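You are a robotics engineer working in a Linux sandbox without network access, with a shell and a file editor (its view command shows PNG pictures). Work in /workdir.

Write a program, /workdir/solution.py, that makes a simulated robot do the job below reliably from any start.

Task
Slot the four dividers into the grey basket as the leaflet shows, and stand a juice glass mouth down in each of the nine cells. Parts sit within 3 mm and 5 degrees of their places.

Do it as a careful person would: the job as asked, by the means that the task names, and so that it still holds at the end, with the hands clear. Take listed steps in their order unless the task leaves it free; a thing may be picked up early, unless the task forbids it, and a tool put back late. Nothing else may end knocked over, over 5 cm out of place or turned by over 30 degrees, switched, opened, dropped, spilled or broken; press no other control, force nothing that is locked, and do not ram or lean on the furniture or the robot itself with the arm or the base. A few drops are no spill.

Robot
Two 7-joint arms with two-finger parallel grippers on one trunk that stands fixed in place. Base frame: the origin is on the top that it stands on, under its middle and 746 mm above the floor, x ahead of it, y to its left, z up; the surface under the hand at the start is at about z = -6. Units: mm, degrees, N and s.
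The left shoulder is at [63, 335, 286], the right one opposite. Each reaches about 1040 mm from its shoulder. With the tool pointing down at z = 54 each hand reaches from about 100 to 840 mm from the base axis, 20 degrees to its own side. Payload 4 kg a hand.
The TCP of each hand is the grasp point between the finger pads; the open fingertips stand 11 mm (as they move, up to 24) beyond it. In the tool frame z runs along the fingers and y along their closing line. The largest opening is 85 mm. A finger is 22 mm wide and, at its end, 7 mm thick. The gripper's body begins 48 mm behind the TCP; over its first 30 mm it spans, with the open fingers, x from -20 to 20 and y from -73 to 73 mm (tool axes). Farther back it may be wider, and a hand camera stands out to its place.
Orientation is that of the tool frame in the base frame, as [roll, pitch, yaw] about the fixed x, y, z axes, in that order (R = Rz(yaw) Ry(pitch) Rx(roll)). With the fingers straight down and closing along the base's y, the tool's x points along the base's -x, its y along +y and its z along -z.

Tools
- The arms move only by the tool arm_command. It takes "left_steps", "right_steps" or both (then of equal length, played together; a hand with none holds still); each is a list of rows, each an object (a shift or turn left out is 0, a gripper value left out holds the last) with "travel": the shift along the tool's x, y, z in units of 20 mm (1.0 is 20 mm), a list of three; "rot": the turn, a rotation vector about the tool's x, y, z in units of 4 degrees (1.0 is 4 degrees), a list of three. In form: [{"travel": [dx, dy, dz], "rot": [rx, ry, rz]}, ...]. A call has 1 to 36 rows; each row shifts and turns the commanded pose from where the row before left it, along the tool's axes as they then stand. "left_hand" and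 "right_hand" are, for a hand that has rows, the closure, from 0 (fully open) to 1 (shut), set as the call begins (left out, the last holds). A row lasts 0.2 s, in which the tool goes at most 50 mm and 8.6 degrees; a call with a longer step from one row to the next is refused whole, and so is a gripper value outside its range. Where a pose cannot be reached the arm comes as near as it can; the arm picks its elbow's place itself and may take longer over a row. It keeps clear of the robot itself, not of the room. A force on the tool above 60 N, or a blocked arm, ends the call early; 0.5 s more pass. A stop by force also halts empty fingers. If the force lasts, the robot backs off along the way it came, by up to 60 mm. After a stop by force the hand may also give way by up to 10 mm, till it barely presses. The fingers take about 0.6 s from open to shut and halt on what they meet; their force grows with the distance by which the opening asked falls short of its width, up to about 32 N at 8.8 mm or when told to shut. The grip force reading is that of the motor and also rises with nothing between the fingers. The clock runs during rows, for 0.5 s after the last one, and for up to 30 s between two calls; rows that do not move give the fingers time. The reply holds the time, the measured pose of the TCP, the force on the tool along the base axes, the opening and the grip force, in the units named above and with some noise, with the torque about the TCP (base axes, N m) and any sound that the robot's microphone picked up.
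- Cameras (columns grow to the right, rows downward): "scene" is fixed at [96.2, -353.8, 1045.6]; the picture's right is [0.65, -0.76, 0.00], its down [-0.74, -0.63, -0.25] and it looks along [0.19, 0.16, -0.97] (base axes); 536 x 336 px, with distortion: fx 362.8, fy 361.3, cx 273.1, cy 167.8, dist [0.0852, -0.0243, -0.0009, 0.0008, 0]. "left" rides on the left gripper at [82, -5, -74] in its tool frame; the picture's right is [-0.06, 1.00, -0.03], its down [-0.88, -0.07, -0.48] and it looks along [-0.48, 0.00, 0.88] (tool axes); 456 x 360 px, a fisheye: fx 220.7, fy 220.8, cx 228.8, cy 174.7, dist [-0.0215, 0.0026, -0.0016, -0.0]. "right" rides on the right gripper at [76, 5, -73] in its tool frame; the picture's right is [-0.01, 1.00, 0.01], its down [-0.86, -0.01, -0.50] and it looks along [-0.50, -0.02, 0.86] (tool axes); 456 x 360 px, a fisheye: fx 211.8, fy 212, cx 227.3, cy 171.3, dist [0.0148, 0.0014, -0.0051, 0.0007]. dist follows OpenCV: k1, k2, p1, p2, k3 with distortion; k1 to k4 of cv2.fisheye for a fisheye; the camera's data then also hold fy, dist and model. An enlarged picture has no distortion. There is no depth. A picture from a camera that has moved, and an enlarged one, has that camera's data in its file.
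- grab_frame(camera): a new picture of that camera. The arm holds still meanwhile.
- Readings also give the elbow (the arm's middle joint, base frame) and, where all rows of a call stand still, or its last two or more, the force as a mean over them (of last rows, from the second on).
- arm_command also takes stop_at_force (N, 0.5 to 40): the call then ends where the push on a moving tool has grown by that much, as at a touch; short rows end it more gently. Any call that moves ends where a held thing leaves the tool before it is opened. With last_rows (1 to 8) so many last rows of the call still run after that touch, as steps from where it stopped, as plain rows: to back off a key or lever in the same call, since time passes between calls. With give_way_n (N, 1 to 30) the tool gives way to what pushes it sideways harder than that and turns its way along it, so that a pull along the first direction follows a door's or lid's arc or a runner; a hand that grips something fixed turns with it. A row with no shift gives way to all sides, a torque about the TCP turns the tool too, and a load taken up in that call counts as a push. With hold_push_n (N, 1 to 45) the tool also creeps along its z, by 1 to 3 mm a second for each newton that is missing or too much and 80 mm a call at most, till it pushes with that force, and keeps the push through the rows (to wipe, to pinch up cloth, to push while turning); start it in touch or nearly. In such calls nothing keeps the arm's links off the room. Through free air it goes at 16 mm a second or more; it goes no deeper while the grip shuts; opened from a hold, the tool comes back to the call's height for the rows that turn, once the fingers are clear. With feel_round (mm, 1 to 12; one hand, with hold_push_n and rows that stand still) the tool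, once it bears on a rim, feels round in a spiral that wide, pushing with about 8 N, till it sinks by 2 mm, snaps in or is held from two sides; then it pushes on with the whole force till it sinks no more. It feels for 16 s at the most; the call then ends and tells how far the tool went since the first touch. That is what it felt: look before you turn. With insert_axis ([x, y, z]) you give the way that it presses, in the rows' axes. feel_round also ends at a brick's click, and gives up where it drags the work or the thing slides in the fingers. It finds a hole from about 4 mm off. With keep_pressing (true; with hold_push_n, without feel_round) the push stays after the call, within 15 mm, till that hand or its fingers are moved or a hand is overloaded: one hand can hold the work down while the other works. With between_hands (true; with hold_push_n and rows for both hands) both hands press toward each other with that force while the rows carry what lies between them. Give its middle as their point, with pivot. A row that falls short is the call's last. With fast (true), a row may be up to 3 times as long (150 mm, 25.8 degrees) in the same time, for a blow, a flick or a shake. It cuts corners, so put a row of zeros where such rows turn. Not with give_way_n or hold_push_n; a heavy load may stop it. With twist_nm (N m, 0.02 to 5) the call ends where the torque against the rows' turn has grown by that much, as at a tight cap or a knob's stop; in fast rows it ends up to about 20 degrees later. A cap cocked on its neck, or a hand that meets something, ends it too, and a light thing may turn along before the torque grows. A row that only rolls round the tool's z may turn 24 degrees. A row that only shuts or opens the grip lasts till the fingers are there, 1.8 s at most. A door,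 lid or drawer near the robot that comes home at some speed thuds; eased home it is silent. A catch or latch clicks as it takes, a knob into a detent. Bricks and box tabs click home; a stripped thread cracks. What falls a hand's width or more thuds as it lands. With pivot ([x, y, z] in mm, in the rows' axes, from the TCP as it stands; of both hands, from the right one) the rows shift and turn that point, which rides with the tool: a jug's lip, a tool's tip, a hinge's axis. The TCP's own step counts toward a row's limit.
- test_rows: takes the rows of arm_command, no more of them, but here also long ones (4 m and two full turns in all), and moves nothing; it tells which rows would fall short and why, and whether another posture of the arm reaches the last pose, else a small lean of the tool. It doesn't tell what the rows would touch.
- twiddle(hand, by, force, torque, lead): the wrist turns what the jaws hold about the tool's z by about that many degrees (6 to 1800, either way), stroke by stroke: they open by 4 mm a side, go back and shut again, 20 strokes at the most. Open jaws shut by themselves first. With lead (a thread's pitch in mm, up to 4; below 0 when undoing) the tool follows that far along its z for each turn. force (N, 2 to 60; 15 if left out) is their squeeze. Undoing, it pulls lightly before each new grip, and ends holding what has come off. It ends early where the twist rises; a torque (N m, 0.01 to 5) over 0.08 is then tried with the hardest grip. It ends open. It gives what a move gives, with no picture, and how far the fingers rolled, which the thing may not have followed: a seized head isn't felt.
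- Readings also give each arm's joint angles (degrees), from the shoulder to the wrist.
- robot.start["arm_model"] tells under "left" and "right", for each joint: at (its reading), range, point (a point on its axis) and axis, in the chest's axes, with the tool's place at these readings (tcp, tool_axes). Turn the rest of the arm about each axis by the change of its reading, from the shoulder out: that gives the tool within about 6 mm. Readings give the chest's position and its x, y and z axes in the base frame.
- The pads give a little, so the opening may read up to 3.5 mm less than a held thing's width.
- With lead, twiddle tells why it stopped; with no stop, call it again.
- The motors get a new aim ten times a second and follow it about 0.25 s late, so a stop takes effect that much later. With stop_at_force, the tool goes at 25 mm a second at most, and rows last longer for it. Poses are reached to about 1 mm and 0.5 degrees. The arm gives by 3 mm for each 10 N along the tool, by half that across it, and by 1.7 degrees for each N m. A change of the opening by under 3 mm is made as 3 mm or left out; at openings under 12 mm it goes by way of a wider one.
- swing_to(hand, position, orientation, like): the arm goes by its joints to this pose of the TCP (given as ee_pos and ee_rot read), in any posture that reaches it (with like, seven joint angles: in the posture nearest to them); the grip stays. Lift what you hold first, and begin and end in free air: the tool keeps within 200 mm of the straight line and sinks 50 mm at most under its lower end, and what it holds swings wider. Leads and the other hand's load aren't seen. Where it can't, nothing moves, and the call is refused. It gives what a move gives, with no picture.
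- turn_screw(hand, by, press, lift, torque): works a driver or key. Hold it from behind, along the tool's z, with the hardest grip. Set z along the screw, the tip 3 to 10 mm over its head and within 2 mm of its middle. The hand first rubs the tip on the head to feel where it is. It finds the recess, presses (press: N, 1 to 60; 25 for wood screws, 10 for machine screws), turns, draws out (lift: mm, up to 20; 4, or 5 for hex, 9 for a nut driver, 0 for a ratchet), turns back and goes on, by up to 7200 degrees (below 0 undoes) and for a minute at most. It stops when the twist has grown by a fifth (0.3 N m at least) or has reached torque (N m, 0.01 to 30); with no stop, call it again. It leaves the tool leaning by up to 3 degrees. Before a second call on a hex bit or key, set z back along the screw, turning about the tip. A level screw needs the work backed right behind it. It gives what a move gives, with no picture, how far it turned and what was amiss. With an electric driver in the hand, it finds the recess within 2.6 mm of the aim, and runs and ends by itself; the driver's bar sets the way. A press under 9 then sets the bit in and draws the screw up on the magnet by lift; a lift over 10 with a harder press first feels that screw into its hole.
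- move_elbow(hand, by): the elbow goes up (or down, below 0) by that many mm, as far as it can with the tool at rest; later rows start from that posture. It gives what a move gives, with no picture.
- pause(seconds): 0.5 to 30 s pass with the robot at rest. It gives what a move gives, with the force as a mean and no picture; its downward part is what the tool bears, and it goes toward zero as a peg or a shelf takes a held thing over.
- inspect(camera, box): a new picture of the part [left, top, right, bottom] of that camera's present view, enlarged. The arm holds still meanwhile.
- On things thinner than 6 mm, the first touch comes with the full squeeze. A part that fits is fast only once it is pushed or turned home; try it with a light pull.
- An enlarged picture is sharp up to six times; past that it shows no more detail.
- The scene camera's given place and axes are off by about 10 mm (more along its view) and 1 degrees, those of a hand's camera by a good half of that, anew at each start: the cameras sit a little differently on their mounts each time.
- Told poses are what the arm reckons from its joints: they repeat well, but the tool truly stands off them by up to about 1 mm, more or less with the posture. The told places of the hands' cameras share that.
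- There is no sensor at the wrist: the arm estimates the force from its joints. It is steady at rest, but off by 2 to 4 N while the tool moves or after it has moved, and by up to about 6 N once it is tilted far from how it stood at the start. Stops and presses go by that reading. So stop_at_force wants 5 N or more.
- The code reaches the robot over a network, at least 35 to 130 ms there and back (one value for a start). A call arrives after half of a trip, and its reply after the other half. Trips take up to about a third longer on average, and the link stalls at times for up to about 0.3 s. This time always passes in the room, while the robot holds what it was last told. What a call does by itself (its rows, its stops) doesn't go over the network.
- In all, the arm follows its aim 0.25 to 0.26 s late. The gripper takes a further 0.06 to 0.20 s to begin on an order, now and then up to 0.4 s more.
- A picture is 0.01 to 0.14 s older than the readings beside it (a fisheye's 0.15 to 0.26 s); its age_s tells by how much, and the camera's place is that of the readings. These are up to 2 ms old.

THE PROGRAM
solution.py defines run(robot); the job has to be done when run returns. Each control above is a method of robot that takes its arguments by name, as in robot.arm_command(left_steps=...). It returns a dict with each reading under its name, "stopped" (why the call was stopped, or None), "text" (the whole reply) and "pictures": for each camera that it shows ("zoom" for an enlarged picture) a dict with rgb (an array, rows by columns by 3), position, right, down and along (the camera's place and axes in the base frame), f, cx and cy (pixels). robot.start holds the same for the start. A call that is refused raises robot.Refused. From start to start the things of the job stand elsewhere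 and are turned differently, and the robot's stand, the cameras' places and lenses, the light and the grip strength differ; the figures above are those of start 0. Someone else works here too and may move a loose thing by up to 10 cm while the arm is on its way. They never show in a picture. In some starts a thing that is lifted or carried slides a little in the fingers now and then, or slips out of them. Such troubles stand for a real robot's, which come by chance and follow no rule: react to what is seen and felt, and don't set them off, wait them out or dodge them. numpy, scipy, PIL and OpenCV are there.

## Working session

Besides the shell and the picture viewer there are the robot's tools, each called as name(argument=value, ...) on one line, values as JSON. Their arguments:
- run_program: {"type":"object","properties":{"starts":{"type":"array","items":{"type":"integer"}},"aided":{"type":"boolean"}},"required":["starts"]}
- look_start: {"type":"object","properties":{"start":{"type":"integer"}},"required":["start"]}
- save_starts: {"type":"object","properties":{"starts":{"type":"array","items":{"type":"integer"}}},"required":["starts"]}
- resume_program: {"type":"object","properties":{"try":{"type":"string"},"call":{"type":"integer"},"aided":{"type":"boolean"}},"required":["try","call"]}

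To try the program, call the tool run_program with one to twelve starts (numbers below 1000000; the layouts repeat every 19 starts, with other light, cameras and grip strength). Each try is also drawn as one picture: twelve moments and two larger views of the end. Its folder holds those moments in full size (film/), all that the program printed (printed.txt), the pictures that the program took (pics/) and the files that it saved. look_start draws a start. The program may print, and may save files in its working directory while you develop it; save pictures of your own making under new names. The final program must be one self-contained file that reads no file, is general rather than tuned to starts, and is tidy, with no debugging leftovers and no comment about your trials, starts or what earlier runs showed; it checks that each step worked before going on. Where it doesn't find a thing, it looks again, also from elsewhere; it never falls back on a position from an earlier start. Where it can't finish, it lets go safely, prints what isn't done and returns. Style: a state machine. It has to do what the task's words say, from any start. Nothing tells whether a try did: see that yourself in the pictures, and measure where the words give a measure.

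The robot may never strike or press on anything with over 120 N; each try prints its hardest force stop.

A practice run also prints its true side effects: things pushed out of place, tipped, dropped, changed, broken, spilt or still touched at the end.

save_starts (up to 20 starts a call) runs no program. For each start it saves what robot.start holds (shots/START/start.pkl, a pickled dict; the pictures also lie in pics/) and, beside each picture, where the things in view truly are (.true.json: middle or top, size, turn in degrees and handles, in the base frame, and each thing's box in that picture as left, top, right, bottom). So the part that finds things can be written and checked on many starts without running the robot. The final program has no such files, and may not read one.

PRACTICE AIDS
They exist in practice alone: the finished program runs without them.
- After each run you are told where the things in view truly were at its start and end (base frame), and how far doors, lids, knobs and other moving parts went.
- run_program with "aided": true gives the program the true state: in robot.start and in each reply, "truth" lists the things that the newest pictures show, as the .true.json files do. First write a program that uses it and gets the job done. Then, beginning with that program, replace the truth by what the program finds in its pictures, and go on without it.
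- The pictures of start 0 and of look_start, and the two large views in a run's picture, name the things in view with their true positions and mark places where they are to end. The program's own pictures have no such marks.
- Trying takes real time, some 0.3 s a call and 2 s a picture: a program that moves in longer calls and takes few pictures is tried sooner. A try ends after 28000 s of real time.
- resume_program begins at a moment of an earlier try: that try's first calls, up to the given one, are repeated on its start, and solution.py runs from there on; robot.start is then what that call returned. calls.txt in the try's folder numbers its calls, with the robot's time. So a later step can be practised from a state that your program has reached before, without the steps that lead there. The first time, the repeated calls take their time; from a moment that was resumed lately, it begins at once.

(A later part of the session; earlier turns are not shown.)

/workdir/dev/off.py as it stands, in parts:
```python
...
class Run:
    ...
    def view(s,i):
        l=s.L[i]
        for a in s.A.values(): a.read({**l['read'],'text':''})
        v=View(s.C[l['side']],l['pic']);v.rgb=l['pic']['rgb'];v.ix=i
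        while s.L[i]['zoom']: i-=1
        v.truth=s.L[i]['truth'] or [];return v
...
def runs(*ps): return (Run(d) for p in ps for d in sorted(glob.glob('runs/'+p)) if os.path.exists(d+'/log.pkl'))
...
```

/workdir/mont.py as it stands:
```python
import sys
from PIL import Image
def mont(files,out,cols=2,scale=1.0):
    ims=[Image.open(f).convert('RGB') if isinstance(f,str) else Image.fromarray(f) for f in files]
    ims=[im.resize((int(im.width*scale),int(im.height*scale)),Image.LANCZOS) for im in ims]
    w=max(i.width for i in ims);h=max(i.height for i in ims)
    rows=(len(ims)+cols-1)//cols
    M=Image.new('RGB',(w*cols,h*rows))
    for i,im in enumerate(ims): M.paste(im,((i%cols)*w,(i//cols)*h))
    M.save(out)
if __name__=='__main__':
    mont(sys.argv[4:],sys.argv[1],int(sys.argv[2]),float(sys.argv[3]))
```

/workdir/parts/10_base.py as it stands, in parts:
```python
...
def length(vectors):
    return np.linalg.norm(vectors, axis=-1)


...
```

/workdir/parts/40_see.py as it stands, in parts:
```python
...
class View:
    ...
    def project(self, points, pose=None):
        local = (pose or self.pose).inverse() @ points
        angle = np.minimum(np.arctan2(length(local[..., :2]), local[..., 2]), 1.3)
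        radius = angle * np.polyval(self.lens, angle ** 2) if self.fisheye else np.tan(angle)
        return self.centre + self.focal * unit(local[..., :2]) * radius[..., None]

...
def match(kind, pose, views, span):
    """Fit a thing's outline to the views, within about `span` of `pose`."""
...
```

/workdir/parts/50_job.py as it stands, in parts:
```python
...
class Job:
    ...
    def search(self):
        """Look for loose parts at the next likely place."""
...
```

run_program(starts=[45,46,47,48,49,50,51,52,53,54,55,56], aided=true)

```text
start 45: the program ran to its end; ended at 1339 s after 745 calls; force stops 0; side effects: none; picture: runs/019_start45/film.png
truly, at the start (base frame, mm): glass basket middle [312.0, -30.0, 22.0], turned -61.0 degrees; long divider middle [216.0, 223.0, 23.0], turned 104.0 degrees; long divider middle [285.0, 240.0, 23.0], turned 104.0 degrees; cross divider middle [368.0, 262.0, 23.0], turned 126.0 degrees; cross divider middle [422.0, 274.0, 23.0], turned 104.0 degrees; juice glass middle [428.0, -220.0, 39.0], turned -5.0 degrees; juice glass middle [443.0, -300.0, 39.0], turned 73.0 degrees; juice glass middle [443.0, -383.0, 39.0], turned 34.0 degrees; juice glass middle [314.0, -257.0, 39.0], turned -23.0 degrees; juice glass middle [314.0, -340.0, 39.0], turned 7.0 degrees; juice glass middle [337.0, -418.0, 39.0], turned 133.0 degrees; juice glass middle [237.0, -265.0, 39.0], turned -179.0 degrees; juice glass middle [223.0, -327.0, 39.0], turned 81.0 degrees; juice glass middle [227.0, -417.0, 39.0], turned 39.0 degrees; glass basket leaflet middle [624.0, -1.0, 128.0], turned -86.0 degrees; draining tray middle [334.0, -321.0, 1.0], turned -84.0 degrees
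truly, at the end (base frame, mm): 
call 473 confirm: the juice glass is not where it was
Done: all dividers and glasses are in their places.

start 46: the program ran to its end; ended at 1232 s after 671 calls; force stops 0; side effects: none; picture: runs/019_start46/film.png
truly, at the start (base frame, mm): glass basket middle [328.0, -62.0, 24.0], turned -97.0 degrees; long divider middle [230.0, 305.0, 25.0], turned 73.0 degrees; long divider middle [294.0, 281.0, 25.0], turned 77.0 degrees; cross divider middle [370.0, 262.0, 25.0], turned 73.0 degrees; cross divider middle [452.0, 232.0, 25.0], turned 72.0 degrees; juice glass middle [376.0, -261.0, 42.0], turned -177.0 degrees; juice glass middle [388.0, -340.0, 42.0], turned -124.0 degrees; juice glass middle [381.0, -413.0, 42.0], turned 160.0 degrees; juice glass middle [295.0, -261.0, 42.0], turned 10.0 degrees; juice glass middle [280.0, -351.0, 42.0], turned -136.0 degrees; juice glass middle [271.0, -417.0, 42.0], turned -5.0 degrees; juice glass middle [217.0, -260.0, 42.0], turned -64.0 degrees; juice glass middle [181.0, -329.0, 42.0], turned 138.0 degrees; juice glass middle [198.0, -436.0, 42.0], turned 138.0 degrees; glass basket leaflet middle [611.0, -47.0, 119.0], turned -97.0 degrees; draining tray middle [296.0, -341.0, 2.0], turned -89.0 degrees
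truly, at the end (base frame, mm): 
call 134 carry: stopped in row 4 (left hand): the held thing left the tool; the commanded pose is now the measured one
call 397 confirm: the juice glass is not where it was
Done: all dividers and glasses are in their places.

start 47: the program ran to its end; ended at 1521 s after 801 calls; force stops 0; side effects: none; picture: runs/019_start47/film.png
truly, at the start (base frame, mm): glass basket middle [324.0, -47.0, 25.0], turned -96.0 degrees; long divider middle [177.0, 232.0, 26.0], turned 90.0 degrees; long divider middle [265.0, 210.0, 26.0], turned 91.0 degrees; cross divider middle [322.0, 232.0, 26.0], turned 90.0 degrees; cross divider middle [406.0, 241.0, 26.0], turned 89.0 degrees; juice glass middle [390.0, -242.0, 42.0], turned 106.0 degrees; juice glass middle [396.0, -319.0, 42.0], turned 142.0 degrees; juice glass middle [365.0, -400.0, 42.0], turned -24.0 degrees; juice glass middle [278.0, -236.0, 42.0], turned -41.0 degrees; juice glass middle [294.0, -299.0, 42.0], turned -130.0 degrees; juice glass middle [281.0, -407.0, 42.0], turned 38.0 degrees; juice glass middle [213.0, -238.0, 42.0], turned -7.0 degrees; juice glass middle [177.0, -310.0, 42.0], turned 95.0 degrees; juice glass middle [190.0, -421.0, 42.0], turned 77.0 degrees; glass basket leaflet middle [610.0, -79.0, 119.0], turned -92.0 degrees; draining tray middle [291.0, -322.0, 3.0], turned -89.0 degrees
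truly, at the end (base frame, mm): glass basket middle [324.0, -47.0, 25.0], turned -96.0 degrees; long divider middle [291.0, -44.0, 28.0], turned 84.0 degrees; long divider middle [357.0, -51.0, 28.0], turned 84.0 degrees; cross divider middle [327.0, -15.0, 28.0], turned -6.0 degrees; cross divider middle [320.0, -81.0, 28.0], turned -6.0 degrees; juice glass middle [389.0, -54.0, 45.0], turned 145.0 degrees; juice glass middle [382.0, -119.0, 45.0], turned -178.0 degrees; juice glass middle [395.0, 12.0, 45.0], turned 78.0 degrees; juice glass middle [323.0, -47.0, 45.0], turned 63.0 degrees; juice glass middle [316.0, -113.0, 45.0], turned -68.0 degrees; juice glass middle [394.0, -280.0, 28.0], turned -84.0 degrees; juice glass middle [330.0, 18.0, 45.0], turned 54.0 degrees; juice glass middle [257.0, -40.0, 45.0], turned 157.0 degrees; juice glass middle [251.0, -106.0, 45.0], turned 142.0 degrees; divider tray middle [286.0, 232.0, 7.0], turned -90.0 degrees; draining tray middle [291.0, -322.0, 3.0], turned -89.0 degrees
call 433 insert: the middle centre glass does not go in
call 436 recover: stopped (right hand): the held thing left the tool; the commanded pose is now the measured one
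Not done: near left glass

start 48: the program ran to its end; ended at 1526 s after 785 calls; force stops 0; side effects: none; picture: runs/019_start48/film.png
truly, at the start (base frame, mm): glass basket middle [249.0, -20.0, 26.0], turned -84.0 degrees; long divider middle [187.0, 286.0, 27.0], turned 94.0 degrees; long divider middle [407.0, 294.0, 27.0], turned 92.0 degrees; cross divider middle [338.0, 291.0, 27.0], turned 92.0 degrees; cross divider middle [278.0, 287.0, 27.0], turned -66.0 degrees; juice glass middle [388.0, -195.0, 42.0], turned -144.0 degrees; juice glass middle [383.0, -277.0, 42.0], turned 13.0 degrees; juice glass middle [414.0, -349.0, 42.0], turned 180.0 degrees; juice glass middle [292.0, -197.0, 42.0], turned -35.0 degrees; juice glass middle [319.0, -284.0, 42.0], turned 168.0 degrees; juice glass middle [334.0, -361.0, 42.0], turned 103.0 degrees; juice glass middle [199.0, -214.0, 42.0], turned 84.0 degrees; juice glass middle [237.0, -283.0, 42.0], turned -26.0 degrees; juice glass middle [251.0, -357.0, 42.0], turned -54.0 degrees; glass basket leaflet middle [601.0, 36.0, 128.0], turned -86.0 degrees; draining tray middle [306.0, -277.0, 5.0], turned -80.0 degrees
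truly, at the end (base frame, mm): glass basket middle [249.0, -21.0, 26.0], turned -84.0 degrees; long divider middle [217.0, -24.0, 29.0], turned 96.0 degrees; long divider middle [280.0, -17.0, 29.0], turned -84.0 degrees; cross divider middle [252.0, -52.0, 29.0], turned 6.0 degrees; cross divider middle [245.0, 10.0, 29.0], turned -174.0 degrees; juice glass middle [310.0, -14.0, 44.0], turned -92.0 degrees; juice glass middle [400.0, -155.0, 30.0], turned -6.0 degrees; juice glass middle [316.0, -76.0, 44.0], turned -129.0 degrees; juice glass middle [248.0, -21.0, 44.0], turned 10.0 degrees; juice glass middle [255.0, -84.0, 44.0], turned -141.0 degrees; juice glass middle [304.0, 48.0, 44.0], turned 176.0 degrees; juice glass middle [186.0, -27.0, 44.0], turned 157.0 degrees; juice glass middle [192.0, -89.0, 44.0], turned 71.0 degrees; juice glass middle [241.0, 41.0, 44.0], turned 65.0 degrees; divider tray middle [303.0, 290.0, 9.0], turned -88.0 degrees; draining tray middle [306.0, -277.0, 5.0], turned -80.0 degrees
call 324 confirm: the juice glass is not where it was
Not done: near left glass

start 49: the program ran to its end; ended at 971 s after 580 calls; force stops 0; side effects: none; picture: runs/019_start49/film.png
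truly, at the start (base frame, mm): glass basket middle [362.0, -3.0, 25.0], turned -85.0 degrees; long divider middle [410.0, 274.0, 26.0], turned -90.0 degrees; long divider middle [349.0, 280.0, 26.0], turned 61.0 degrees; cross divider middle [253.0, 279.0, 26.0], turned -101.0 degrees; cross divider middle [478.0, 273.0, 26.0], turned 90.0 degrees; juice glass middle [407.0, -264.0, 42.0], turned 67.0 degrees; juice glass middle [393.0, -334.0, 42.0], turned 21.0 degrees; juice glass middle [417.0, -432.0, 42.0], turned -62.0 degrees; juice glass middle [344.0, -250.0, 42.0], turned -18.0 degrees; juice glass middle [331.0, -319.0, 42.0], turned 61.0 degrees; juice glass middle [331.0, -427.0, 42.0], turned 15.0 degrees; juice glass middle [244.0, -245.0, 42.0], turned 134.0 degrees; juice glass middle [251.0, -345.0, 42.0], turned -38.0 degrees; juice glass middle [218.0, -418.0, 42.0], turned -109.0 degrees; draining tray middle [325.0, -335.0, 5.0], turned -91.0 degrees; glass basket leaflet middle [688.0, -66.0, 129.0], turned -87.0 degrees
truly, at the end (base frame, mm): 
Done: all dividers and glasses are in their places.

start 50: the program ran to its end; ended at 1008 s after 574 calls; force stops 0; side effects: none; picture: runs/019_start50/film.png
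truly, at the start (base frame, mm): glass basket middle [352.0, -19.0, 21.0], turned -83.0 degrees; long divider middle [301.0, 257.0, 22.0], turned 117.0 degrees; long divider middle [474.0, 347.0, 22.0], turned 117.0 degrees; cross divider middle [358.0, 287.0, 22.0], turned 117.0 degrees; cross divider middle [416.0, 317.0, 22.0], turned 117.0 degrees; juice glass middle [502.0, -195.0, 37.0], turned -49.0 degrees; juice glass middle [507.0, -288.0, 37.0], turned 59.0 degrees; juice glass middle [524.0, -365.0, 37.0], turned -175.0 degrees; juice glass middle [396.0, -236.0, 37.0], turned -115.0 degrees; juice glass middle [430.0, -298.0, 37.0], turned 177.0 degrees; juice glass middle [442.0, -383.0, 37.0], turned 102.0 degrees; juice glass middle [309.0, -236.0, 37.0], turned -138.0 degrees; juice glass middle [321.0, -299.0, 37.0], turned 68.0 degrees; juice glass middle [345.0, -381.0, 37.0], turned -1.0 degrees; draining tray middle [410.0, -304.0, 2.0], turned -85.0 degrees; glass basket leaflet middle [694.0, 19.0, 120.0], turned -83.0 degrees
truly, at the end (base frame, mm): 
Done: all dividers and glasses are in their places.

start 51: the program ran to its end; ended at 1403 s after 729 calls; force stops 0; side effects: none; picture: runs/019_start51/film.png
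truly, at the start (base frame, mm): glass basket middle [356.0, -49.0, 27.0], turned -104.0 degrees; long divider middle [257.0, -332.0, 28.0], turned 78.0 degrees; long divider middle [317.0, -335.0, 28.0], turned 106.0 degrees; cross divider middle [377.0, -372.0, 28.0], turned 76.0 degrees; cross divider middle [454.0, -395.0, 28.0], turned 68.0 degrees; juice glass middle [484.0, 378.0, 44.0], turned 29.0 degrees; juice glass middle [483.0, 289.0, 44.0], turned -87.0 degrees; juice glass middle [477.0, 185.0, 44.0], turned -106.0 degrees; juice glass middle [353.0, 380.0, 44.0], turned 6.0 degrees; juice glass middle [386.0, 292.0, 44.0], turned 15.0 degrees; juice glass middle [376.0, 173.0, 44.0], turned -19.0 degrees; juice glass middle [282.0, 384.0, 44.0], turned 6.0 degrees; juice glass middle [261.0, 290.0, 44.0], turned 109.0 degrees; juice glass middle [307.0, 173.0, 44.0], turned -111.0 degrees; draining tray middle [378.0, 282.0, 6.0], turned -88.0 degrees; glass basket leaflet middle [688.0, -72.0, 124.0], turned -102.0 degrees
truly, at the end (base frame, mm): 
call 538 grasp: the juice glass is not under the fingers
doubt call 636 carry: stopped in row 5 (left hand): the held thing left the tool; the commanded pose is now the measured one
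Done: all dividers and glasses are in their places.

start 52: the program ran to its end; ended at 1240 s after 670 calls; force stops 0; side effects: none; picture: runs/019_start52/film.png
truly, at the start (base frame, mm): glass basket middle [340.0, 4.0, 25.0], turned -95.0 degrees; long divider middle [257.0, -274.0, 26.0], turned 85.0 degrees; long divider middle [331.0, -281.0, 26.0], turned -95.0 degrees; cross divider middle [398.0, -306.0, 26.0], turned -121.0 degrees; cross divider middle [479.0, -295.0, 26.0], turned 85.0 degrees; juice glass middle [534.0, 356.0, 43.0], turned -86.0 degrees; juice glass middle [510.0, 266.0, 43.0], turned 145.0 degrees; juice glass middle [478.0, 192.0, 43.0], turned 2.0 degrees; juice glass middle [421.0, 383.0, 43.0], turned 31.0 degrees; juice glass middle [412.0, 301.0, 43.0], turned 11.0 degrees; juice glass middle [395.0, 221.0, 43.0], turned -24.0 degrees; juice glass middle [362.0, 424.0, 43.0], turned -46.0 degrees; juice glass middle [342.0, 324.0, 43.0], turned 32.0 degrees; juice glass middle [303.0, 255.0, 43.0], turned -18.0 degrees; draining tray middle [412.0, 301.0, 3.0], turned -110.0 degrees; glass basket leaflet middle [695.0, -81.0, 123.0], turned -94.0 degrees
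truly, at the end (base frame, mm): 
call 611 confirm: the juice glass is not where it was
Done: all dividers and glasses are in their places.

start 53: the program ran to its end; ended at 1030 s after 603 calls; force stops 0; side effects: none; picture: runs/019_start53/film.png
truly, at the start (base frame, mm): glass basket middle [337.0, 40.0, 27.0], turned -90.0 degrees; long divider middle [503.0, 339.0, 28.0], turned -87.0 degrees; long divider middle [354.0, 331.0, 28.0], turned 93.0 degrees; cross divider middle [429.0, 335.0, 28.0], turned 93.0 degrees; cross divider middle [279.0, 326.0, 28.0], turned -87.0 degrees; juice glass middle [442.0, -208.0, 45.0], turned 148.0 degrees; juice glass middle [468.0, -310.0, 45.0], turned -18.0 degrees; juice glass middle [427.0, -377.0, 45.0], turned -138.0 degrees; juice glass middle [370.0, -184.0, 45.0], turned -159.0 degrees; juice glass middle [332.0, -278.0, 45.0], turned -13.0 degrees; juice glass middle [337.0, -373.0, 45.0], turned -73.0 degrees; juice glass middle [298.0, -182.0, 45.0], turned 84.0 degrees; juice glass middle [225.0, -259.0, 45.0], turned 25.0 degrees; juice glass middle [214.0, -354.0, 45.0], turned 133.0 degrees; draining tray middle [347.0, -283.0, 4.0], turned -104.0 degrees; glass basket leaflet middle [685.0, 76.0, 122.0], turned -92.0 degrees
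truly, at the end (base frame, mm): 
call 334 grasp: the juice glass is not under the fingers
Done: all dividers and glasses are in their places.

start 54: the program ran to its end; ended at 1062 s after 641 calls; force stops 0; side effects: none; picture: runs/019_start54/film.png
truly, at the start (base frame, mm): glass basket middle [346.0, -44.0, 22.0], turned -85.0 degrees; long divider middle [455.0, -331.0, 23.0], turned -90.0 degrees; long divider middle [387.0, -330.0, 23.0], turned -90.0 degrees; cross divider middle [348.0, -325.0, 23.0], turned 83.0 degrees; cross divider middle [251.0, -330.0, 23.0], turned -90.0 degrees; juice glass middle [248.0, 170.0, 38.0], turned 53.0 degrees; juice glass middle [259.0, 265.0, 38.0], turned 97.0 degrees; juice glass middle [237.0, 343.0, 38.0], turned 157.0 degrees; juice glass middle [330.0, 161.0, 38.0], turned 97.0 degrees; juice glass middle [348.0, 240.0, 38.0], turned 83.0 degrees; juice glass middle [348.0, 311.0, 38.0], turned -165.0 degrees; juice glass middle [425.0, 178.0, 38.0], turned 171.0 degrees; juice glass middle [427.0, 267.0, 38.0], turned 155.0 degrees; juice glass middle [434.0, 343.0, 38.0], turned 23.0 degrees; glass basket leaflet middle [667.0, -29.0, 130.0], turned -84.0 degrees; divider tray middle [353.0, -330.0, 5.0], turned 90.0 degrees
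truly, at the end (base frame, mm): 
doubt redo Done: all dividers and glasses are in their places.

start 55: the program ran to its end; ended at 1137 s after 639 calls; force stops 0; side effects: none; picture: runs/019_start55/film.png
truly, at the start (base frame, mm): glass basket middle [334.0, -70.0, 24.0], turned -100.0 degrees; long divider middle [406.0, -380.0, 25.0], turned 61.0 degrees; long divider middle [334.0, -387.0, 25.0], turned 92.0 degrees; cross divider middle [251.0, -370.0, 25.0], turned 101.0 degrees; cross divider middle [161.0, -372.0, 25.0], turned -99.0 degrees; juice glass middle [428.0, 274.0, 42.0], turned 2.0 degrees; juice glass middle [411.0, 209.0, 42.0], turned 89.0 degrees; juice glass middle [423.0, 114.0, 42.0], turned 153.0 degrees; juice glass middle [336.0, 300.0, 42.0], turned -160.0 degrees; juice glass middle [340.0, 198.0, 42.0], turned -115.0 degrees; juice glass middle [327.0, 129.0, 42.0], turned -43.0 degrees; juice glass middle [233.0, 316.0, 42.0], turned 30.0 degrees; juice glass middle [232.0, 219.0, 42.0], turned 87.0 degrees; juice glass middle [248.0, 102.0, 42.0], turned -56.0 degrees; draining tray middle [329.0, 203.0, 2.0], turned -93.0 degrees; glass basket leaflet middle [615.0, -50.0, 122.0], turned -98.0 degrees
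truly, at the end (base frame, mm): 
Done: all dividers and glasses are in their places.

start 56: the program ran to its end; ended at 1011 s after 564 calls; force stops 0; side effects: none; picture: runs/019_start56/film.png
truly, at the start (base frame, mm): glass basket middle [348.0, -63.0, 29.0], turned -91.0 degrees; long divider middle [431.0, 224.0, 30.0], turned -96.0 degrees; long divider middle [356.0, 232.0, 30.0], turned 84.0 degrees; cross divider middle [281.0, 239.0, 30.0], turned -96.0 degrees; cross divider middle [507.0, 217.0, 30.0], turned 84.0 degrees; juice glass middle [439.0, -236.0, 47.0], turned 162.0 degrees; juice glass middle [457.0, -332.0, 47.0], turned -69.0 degrees; juice glass middle [458.0, -434.0, 47.0], turned 173.0 degrees; juice glass middle [326.0, -252.0, 47.0], turned -42.0 degrees; juice glass middle [331.0, -338.0, 47.0], turned 163.0 degrees; juice glass middle [338.0, -431.0, 47.0], turned -162.0 degrees; juice glass middle [231.0, -277.0, 47.0], turned -113.0 degrees; juice glass middle [251.0, -365.0, 47.0], turned 115.0 degrees; juice glass middle [253.0, -438.0, 47.0], turned 2.0 degrees; draining tray middle [350.0, -343.0, 6.0], turned -83.0 degrees; glass basket leaflet middle [687.0, -41.0, 127.0], turned -98.0 degrees
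truly, at the end (base frame, mm): 
Done: all dividers and glasses are in their places.
```

```bash
cd /workdir; python3 dev/chk.py '019*'; awk '$1==412,$1==442' runs/019_start47/trace.txt | grep -v ' pic ' | cut -c1-200; echo; awk '$1==318,$1==330' runs/019_start48/trace.txt | cut -c1-200
```

```text
019_45 OK   0.5 0.5 0.5 0.5 1.6 1.1 0.9 0.4 1.0 0.4 0.5 0.4 0.5*
019_46 OK   0.8 0.8 0.8 0.8 0.9 0.8 0.9 1.1 0.7 1.1 0.9 0.8 0.4*
019_47 FAIL 0.5 0.3 0.9 0.4 1.0 0.4 1.1 1.3 1.0 0.5 0.9 1.6 65.1
019_48 FAIL 0.7 0.5 0.2 0.6 1.7 1.2 0.7 0.8 0.7 1.4 0.9 0.3 61.4
019_49 OK   0.6 0.3 0.5 0.4 1.2 1.2 0.3 0.2 0.7 1.0 1.1 0.6 0.7*
019_50 OK   0.6 0.6 0.9 0.5 0.8 1.0 0.9 0.5 0.7 0.5 0.9 1.1 0.9*
019_51 OK   0.6 0.9 0.3 0.5 0.3 1.4 0.4 0.3 0.4 2.1 0.7 1.0 0.4*
019_52 OK   0.8 0.7 1.0 1.0 0.9 0.7 0.8 1.8 0.8 0.8 1.9 1.1 0.4*
019_53 OK   0.5 0.5 0.8 0.4 0.7 1.2 0.6 0.7 0.9 0.5 0.6 0.6 0.8*
019_54 OK   0.3 0.3 0.6 0.7 0.3 0.8 0.5 0.2 1.2 1.1 1.1 0.8 1.8*
019_55 OK   0.8 0.4 0.9 0.9 0.8 1.0 1.1 1.4 1.4 1.4 0.5 0.7 0.9*
019_56 OK   0.6 0.6 0.9 1.0 0.9 0.9 1.1 0.9 1.4 0.7 1.4 0.8 0.3*
412 swing right t 738.8 [ 281.2 -407.2  213. ] [ 179.8  -23.9 -157.3] F [-1.2  3.5 -1.5] w 85.1 dq 1.0 [ 48  66 115 118 -33  94 -76] [331 -55 454]
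413 test_rows right every row is in reach
   # PLAN right [ 280.2 -407.6   82.7] -158 lean 24 [-1.4  0.  -2.8]
   # STATE confirm middle centre glass cpu 228 mem 296
414 arm_c right t 740.0 [ 281.5 -407.7  145.1] [ 179.8  -24.1 -157.3] F [-2.4  3.1  0.7] w 85.1 T [-33 -26   4]
415 arm_c right t 740.8 [ 281.7 -407.3  145.4] [ 179.8  -23.9 -157.2] F [-2.9  2.4  0.4] w 85.1 T [-23 -32  -1]
   # MATCH confirm confirm juice_glass d [-0.7  0.  -0.8] [0. 0. 0.] fit 1.00 shown 1.0 err [ 0.3  0.3 -2.2] 0.0
   # STATE grasp middle centre glass cpu 229 mem 296
418 arm_c right t 742.2 [ 281.8 -407.1  111.9] [ 179.8  -24.  -157.3] F [-1.1  4.3  1.7] w 60.5 T [-53 -23  25]
419 arm_c right t 742.9 [ 281.7 -406.9  112.2] [ 179.8  -23.9 -157.2] F [-1.1  4.4  1.7] w 60.5 T [-52 -24  26]
   # MATCH grasp grasp juice_glass d [-0.2  0.3  0. ] [0. 0. 0.] fit 1.00 shown 1.0 err [ 0.2  0.6 -2.2] 0.0
421 arm_c right t 745.1 [ 281.8 -406.9   79.1] [ 179.7  -24.  -157.2] F [-0.8  2.6  1.1] w 60.5 T [-27 -15  19]
422 arm_c right t 747.0 [ 281.8 -406.8   79.2] [ 179.8  -24.  -157.2] F [-0.5  2.   1.3] w 45.1 T [-22 -12  15]
   # STATE carry middle centre glass cpu 229 mem 296
423 arm_c right t 748.3 [ 282.2 -406.7  104.7] [ 179.8  -23.9 -157.2] F [0.2 2.1 0.5] w 42.9 T [-22   4   3]
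424 arm_c right t 749.9 [ 282.  -406.5  214.2] [ 179.7  -24.  -157.2] F [-2.4  1.6 -2.9] w 40.3 T [-23 -11  19]
425 swing right t 756.0 [420.2 -39.3 205.3] [-179.9  -24.9  -90. ] F [-1.8  3.4 -0.6] w 40.3 dq 0.0 [  71   44   42   75   -7   84 -123] [161 -55 588]
426 swing right t 758.6 [322.3 -47.  213.4] [-179.9  -23.8  -50.9] F [-2.5  3.2 -1.7] w 40.3 dq 1.0 [  65   23    1  102   23   68 -126] [ 134 -186  674]
   # STATE align middle centre glass cpu 231 mem 296
427 arm_c right t 759.8 [322.5 -46.9 162.1] [180.  -24.  -50.9] F [-2.   2.1 -2.2] w 40.3 T [-24 -15   8]
428 arm_c right t 760.5 [322.5 -46.8 162.6] [180.  -23.9 -50.9] F [-2.1  1.7 -2.2] w 40.3 T [-21 -16  11]
   # MATCH align <genexpr> basket d [ 0.  -0.1  0.3] [ 0.   0.  -0.1] fit 0.94 shown 0.9 err [-0.9 -0.8 -0.7] 0.2
   # MATCH align <genexpr> basket d [ 0.  -0.1  0.3] [ 0.   0.  -0.1] fit 0.94 shown 0.9 err [-0.9 -0.8 -0.7] 0.2
   # MATCH align align juice_glass d [ -2.2  -0.9 -11.6] [0. 0. 0.] fit 0.51 shown 1.3 err [ 3.5 -1.4  3.2] 0.0
   # STATE insert middle centre glass cpu 232 mem 296
432 arm_c right t 762.6 [323.  -47.4 177.2] [-179.9  -23.8  -50.9] F [ 0.1  2.6 -0.6] w 40.3 T [-27   2 -15]
433 arm_c right t 765.5 [322.9 -47.1 155. ] [-179.9  -23.8  -50.9] F [-1.3  2.3  0.6] w 40.3 T [-19  -9  -8] stopped in row 12 (right hand): the force on the tool changed by as much as was asked; the 
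   # TROUBLE insert the middle centre glass does not go in high 54.6
   # STATE recover middle centre glass cpu 232 mem 296
434 arm_c right t 767.3 [322.6 -47.8 207.9] [180.  -23.9 -50.9] F [-0.8  2.8 -2. ] w 40.0 T [-44 -10 -13]
435 swing right t 772.0 [419.5 -39.8 205.1] [179.8 -25.  -89.9] F [-0.1  3.5 -1.6] w 40.0 dq 1.0 [  71   44   42   76   -7   84 -123] [162 -55 588]
436 swing right t 775.2 [ 329.  -372.8  210.1] [-179.9  -24.  -141.9] F [-0.9  2.8  0. ] w 0.0 dq 15.0 [ 59  54 101 113 -29  84 -89] [247 -39 525] heard: thud stopped (right hand): the held thing left
   # TROUBLE recover stopped (right hand): the held thing left the tool; the commanded pose is now the measured one high 109.7
   # STATE recover middle centre glass cpu 234 mem 296
437 arm_c right t 777.2 [ 329.4 -372.   210.1] [-179.9  -24.  -141.8] F [-1.6  2.5  0.1] w 57.9 T [-36 -21  -2]
438 arm_c right t 778.0 [ 329.3 -372.1  213.9] [-179.9  -24.  -141.8] F [-3.2  4.1  0.5] w 57.9 T [-53 -46  18]
439 arm_c right t 779.3 [ 329.4 -372.1  213.9] [-179.9  -24.  -141.8] F [-3.3  4.1  0.3] w 84.8 T [-52 -46  19]
   # STATE search middle centre glass cpu 234 mem 296
440 swing right t 784.4 [ 280.2 -319.6  215.1] [179.9 -25.1 -90.2] F [-1.4  4.6 -1.6] w 84.8 dq 1.0 [ 103    8   79  130   17   60 -123] [  56 -263  701]
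441 swing right t 786.4 [ 276.8 -284.6  219.7] [-180.   -19.9  -90.2] F [-0.5  0.9 -1.2] w 84.8 dq 2.0 [113  22 101 128  -2  61 -99] [   9 -174  673]
442 arm_c right t 787.1 [ 276.7 -284.7  219.6] [179.9 -19.9 -90.2] F [-0.5  1.  -1.2] w 84.8 T [-1 -9  0]

318 swing right t 605.5 [ 200.  -420.   290.1] [-179.9    0.2  -90.1] F [-0.5  0.8  0.7] w 85.2 dq 1.0 [ 25 -27  33 125  15  78 -88] [-109 -415  662]
319 swing left t 609.6 [ 379.9 -277.7  213.1] [179.8 -23.8  -0.1] F [-1.1  0.9  0.2] w 85.2 dq 0.0 [ 72  51   0  49  24  74 -77] [166  20 550]
320 test_rows left every row is in reach
   # PLAN left [ 381.6 -277.9   78.8] 0 lean 24 [-2.   0.  -0.9]
   # STATE confirm far left glass cpu 188 mem 297
321 arm_c left t 610.8 [ 379.8 -278.   143. ] [179.8 -23.9   0. ] F [-0.3  0.4  1.3] w 85.2 T [-21   7 -12]
322 arm_c left t 611.6 [ 379.8 -277.6  142.9] [179.8 -23.8   0. ] F [-0.7  0.   0.6] w 85.2 T [-19  -4 -13]
323 pic 112
324 pic 113
   # MATCH confirm confirm juice_glass d [ 2.3  2.1 -1. ] [0. 0. 0.] fit 0.08 shown 1.0 err [64.9  8.2 -4.2] 0.0
   # TROUBLE confirm the juice glass is not where it was high 61.6
   # STATE recover far left glass cpu 189 mem 297
325 arm_c left t 613.0 [ 379.8 -277.6  142.9] [179.8 -23.8   0. ] F [-0.6  0.   0.5] w 85.2 T [-21  -4 -13]
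326 arm_c left t 614.5 [ 379.3 -277.8  208.8] [179.8 -23.8   0. ] F [0.3 1.7 0.8] w 85.2 T [-31  -2 -28]
327 arm_c left t 615.5 [ 379.2 -277.8  208.1] [179.8 -23.8   0. ] F [0.2 1.7 0.7] w 85.2 T [-31  -3 -30]
   # STATE search far left glass cpu 189 mem 297
328 swing left t 621.8 [280.1 180.3 215.3] [179.9 -25.   45.2] F [-1.4  1.1  1.8] w 85.2 dq 0.0 [  62    5    0  126   28   59 -124] [ 83 298 705]
329 swing left t 625.1 [199.6 319.8 289.8] [-180.    -0.1   90.1] F [ 1.   0.9 -1.9] w 85.2 dq 1.0 [  3 -23  -1 127   0  77 -94] [-105  344  673]
330 swing right t 628.8 [ 199.8 -319.9  289.5] [-179.9    0.   -90. ] F [-0.5  0.7  0.5] w 85.2 dq 0.0 [  31  -25   15  127    6   77 -109] [ -89 -426  668]
```

```bash
cd /workdir && cat > dev/tp.py <<'E'
# history of the glasses near a place
from off import *
r=Run('runs/'+sys.argv[1]);p=np.array(sys.argv[2:4],float);last=None
for i,l in enumerate(r.L):
    T=[(t['centre'],t['tilt'],t['yaw']) for t in l['truth'] or [] if t['name']=='juice glass' and length(t['centre'][:2]-p)<float(sys.argv[4])]
    if T and T!=last: print(i,l['n'],l['tag'],T);last=T
E
python3 dev/tp.py 019_start48 394 -175 50; python3 dev/tp.py 019_start47 323 -47 30 | head -3
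```

```text
0 4 survey [([388.0, -195.0, 42.0], 180, -144.0)]
112 323 confirm [([402.0, -155.0, 30.0], 93, -6.0)]
113 324 confirm [([401.0, -155.0, 30.0], 93, -6.0)]
114 333 search [([400.0, -155.0, 30.0], 93, -6.0)]
133 429 align [([320.0, -43.0, 101.0], 179, 145.0)]
153 483 align [([323.0, -48.0, 125.0], 179, 63.0)]
156 492 verify [([323.0, -47.0, 45.0], 180, 63.0)]
```

```bash
cd /workdir && cat > dev/w1.py <<'E'
import re,sys,glob,numpy as np
np.set_printoptions(suppress=True,precision=1,linewidth=200)
quiet=[];n=0
for d in sorted(sum([glob.glob('runs/'+p) for p in sys.argv[1:]],[])):
    st='';W=[];h=None
    for l in open(d+'/trace.txt'):
        if '# STATE' in l:
            st=l.split()[2]
            if st=='carry': W=W[-1:];h=None;name=l.split('carry')[1].split('cpu')[0]
        m=re.match(r'(\d+) (arm_c|swing) .* w ([\d.]+)',l)
        if m: W.append((st[0] if m[2]!='swing' else 's',float(m[3])))
        if 'MATCH align align' in l: h=np.array(re.search(r'\[(.*?)\]',l)[1].split(),float)-[0,0,7]
        if '# SEAT' in l or 'TROUBLE' in l and st in('carry','align','insert'):
            w=np.array([x[1] for x in W]);n+=1
            if h is None or h[2]<-3 or (w[0]-w).max()>.7: print(d[5:],name.split()[-1],h,*['%s%.1f'%(k,x-w[0]) for k,x in W[1:]],'TROUBLE'*('TROUBLE' in l))
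            else: quiet.append((w[0]-w[:3]).max())
print(n,np.percentile(quiet,[50,90,99,100]))
E
python3 dev/w1.py '012*' '015*' '018*' '019*'; cat > dev/fg.py <<'E'
from off import *
ims=[]
for r in runs('019_start4[78]','012_start28'):
    best=[]
    for i,l in enumerate(r.L):
        if l['tag']=='search' and l['zoom']:
            j=i
            while r.L[j]['zoom']: j-=1
            T=[t for t in r.L[j]['truth'] or [] if t['name']=='juice glass' and 60<t['tilt']<120]
            if T:
                v=r.view(i);p=v.project(T[0]['centre']);best.append((length(p-v.rgb.shape[1::-1]/np.array(2)),i,j))
    best.sort();print(r.name,T,r.scale,r.M[-1]['basket'].p[2]-54*r.scale,best[:2])
    ims+=[r.L[best[0][2]]['pic']['rgb'],r.L[best[0][1]]['pic']['rgb'],r.L[best[1][1]]['pic']['rgb']]
mont(ims,'v.png',3,.85)
E
python3 dev/fg.py
```

```text
012_start24 glass [  1.1   0.1 -10.4] c0.0 c0.0 s0.0 s0.0 a0.0 a0.0 i0.0 i0.0 
012_start27 glass [-0.9  0.1 -3.9] c0.0 c0.0 s0.0 a0.0 a0.0 i0.0 i0.0 
012_start27 glass [-0.5  0.  -8.5] c0.0 c-1.0 s-1.6 s-1.6 a-1.6 a-1.6 i-1.6 i-1.6 
012_start28 divider [ -0.   -0.1 -15.1] c0.0 c0.0 s0.0 a0.0 a0.0 i0.0 i0.0 
012_start28 glass [ 0.1 -0.2 -6.5] c0.0 c0.0 s-0.8 s-0.8 a-0.8 a-0.8 i-0.8 i-0.8 
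012_start36 divider [-0.3 -0.  -3.3] c0.0 c0.0 s0.0 s0.0 s0.0 a0.0 a0.0 i0.0 i0.0 
012_start36 glass [-1.1 -0.  -3.8] c0.0 c0.0 s0.0 s-1.0 a-1.0 a-1.0 i-1.0 i-1.0 
012_start36 glass None c0.0 c-44.0 TROUBLE
015_start32 glass [-0.   0.3 -6. ] c0.0 c0.0 s0.0 a-0.4 a-0.4 i-0.4 i-0.4 
015_start32 glass [ 0.1 -1.3 -1.1] c0.0 c0.0 s0.0 a-0.9 a-0.9 i-0.9 i-0.9 
015_start35 glass [ -2.2  -1.  -13.2] c-2.8 c-2.8 s-2.8 a-2.8 a-2.8 i-2.8 i-42.0 TROUBLE
015_start35 glass [ 0.1 -0.4 -6.4] c0.0 c0.0 s-0.4 a-0.4 a-0.4 i-0.4 i-0.4 
018_start37 glass [  1.    0.9 -10.1] c0.0 c0.0 s0.0 a0.0 a0.0 i0.0 i0.0 
018_start40 divider [ 1.1 -0.9 -3.9] c0.0 c0.0 s0.0 a0.0 a0.0 i0.0 i0.0 i0.0 i0.0 
018_start40 divider [ 1.6 -1.1 -3.6] c0.0 c0.0 s0.0 s0.0 a0.0 a0.0 i0.0 i0.0 i0.0 i0.0 
018_start41 divider [-1.6 -0.  -3.2] c0.0 c0.0 s0.0 a0.0 a0.0 i0.0 i0.0 i0.0 i0.0 
018_start43 glass [-0.2  0.2 -6.5] c0.0 c0.0 s0.0 s-0.6 a-0.6 a-0.6 i-0.6 i-0.6 
018_start43 glass [ 0.9  0.6 -4.8] c0.0 c0.0 s0.0 s-0.6 a-0.6 a-0.6 i-0.6 i-0.6 
019_start45 glass [  1.4   0.1 -10.4] c0.0 c0.0 s0.0 a0.0 a0.0 i0.0 i0.0 
019_start46 divider None c0.0 c-3.1 TROUBLE
019_start46 divider [-0.4 -0.1 -5.8] c0.0 c0.0 s81.6 s0.0 s0.0 a0.0 a0.0 i0.0 i0.0 i0.0 i0.0 
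019_start46 glass [-0.3  0.7 -7.3] c0.0 c0.0 s-0.7 s-1.4 a-1.4 a-1.4 i-1.4 i-1.4 
019_start47 glass [-0.2 -0.4  0.1] c0.0 c0.0 s-0.8 s-0.8 a-0.8 a-0.8 i-0.8 i-0.8 
019_start47 glass [ -2.2  -0.9 -18.6] c-2.2 c-4.8 s-4.8 s-4.8 a-4.8 a-4.8 i-4.8 i-4.8 TROUBLE
019_start48 glass [-0.4  0.1 -3.7] c-0.4 c-0.4 s-0.4 a-0.4 a-0.4 i-0.4 i-0.4 
019_start48 glass [ 1.1 -0.7 -1.6] c0.0 c0.0 s-0.8 a-0.8 a-0.8 i-0.8 i-0.8 
019_start48 glass [  0.9  -0.8 -10.3] c0.0 c0.0 s-0.8 s-0.8 a-1.2 a-1.2 i-1.2 i-1.2 
019_start51 divider [-1.2 -0.8 -3.6] c0.0 c0.0 s0.0 s0.0 a0.0 a0.0 i0.0 i0.0 i0.0 i0.0 
019_start51 glass [ 2.2 -0.3 -6.8] c0.0 c0.0 s-1.2 s-1.2 a-1.2 a-1.2 i-1.2 i-1.2 
019_start51 glass None c0.0 c-35.9 TROUBLE
019_start53 divider [ -1.9   0.3 -16.9] c0.0 c0.0 s0.0 a0.0 a0.0 i0.0 i0.0 i0.0 i0.0 i0.0 i0.0 
019_start54 glass [ 1.  -0.2 -4.3] c0.0 c0.0 s-0.8 a-0.8 a-0.8 i-0.8 i-0.8 
019_start54 glass [ -1.8  -0.6 -18.3] c-2.0 c-2.0 s-2.0 s-2.0 a-2.0 a-2.0 i-2.0 i-2.0 
019_start54 glass [ 1.1  0.3 -1.2] c0.0 c0.0 s-0.9 a-0.9 a-0.9 i-0.9 i-0.9 
446 [0.  0.  0.3 0.5]
019_47 [{'name': 'juice glass', 'centre': [394.0, -280.0, 28.0], 'size': [54.0, 54.0, 83.0], 'yaw': -84.0, 'tilt': 90, 'foot_top_z': [-9.0, 65.0]}] 1.0370761664472479 -4.080191388871462 [(np.float64(88.26125052488597), 145, 141), (np.float64(88.59127790504726), 140, 136)]
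019_48 [{'name': 'juice glass', 'centre': [400.0, -155.0, 30.0], 'size': [51.0, 51.0, 79.0], 'yaw': -6.0, 'tilt': 93, 'foot_top_z': [-4.0, 64.0]}] 0.9881667528349264 -3.112749318549909 [(np.float64(21.486479425124692), 182, 178), (np.float64(30.398633751917814), 187, 183)]
012_28 [{'name': 'juice glass', 'centre': [396.0, -273.0, 25.0], 'size': [54.0, 54.0, 83.0], 'yaw': -14.0, 'tilt': 86, 'foot_top_z': [-12.0, 62.0]}] 1.0365551967888917 -3.486218206542297 [(np.float64(27.164079792718802), 207, 206), (np.float64(31.086500688438118), 203, 202)]
```

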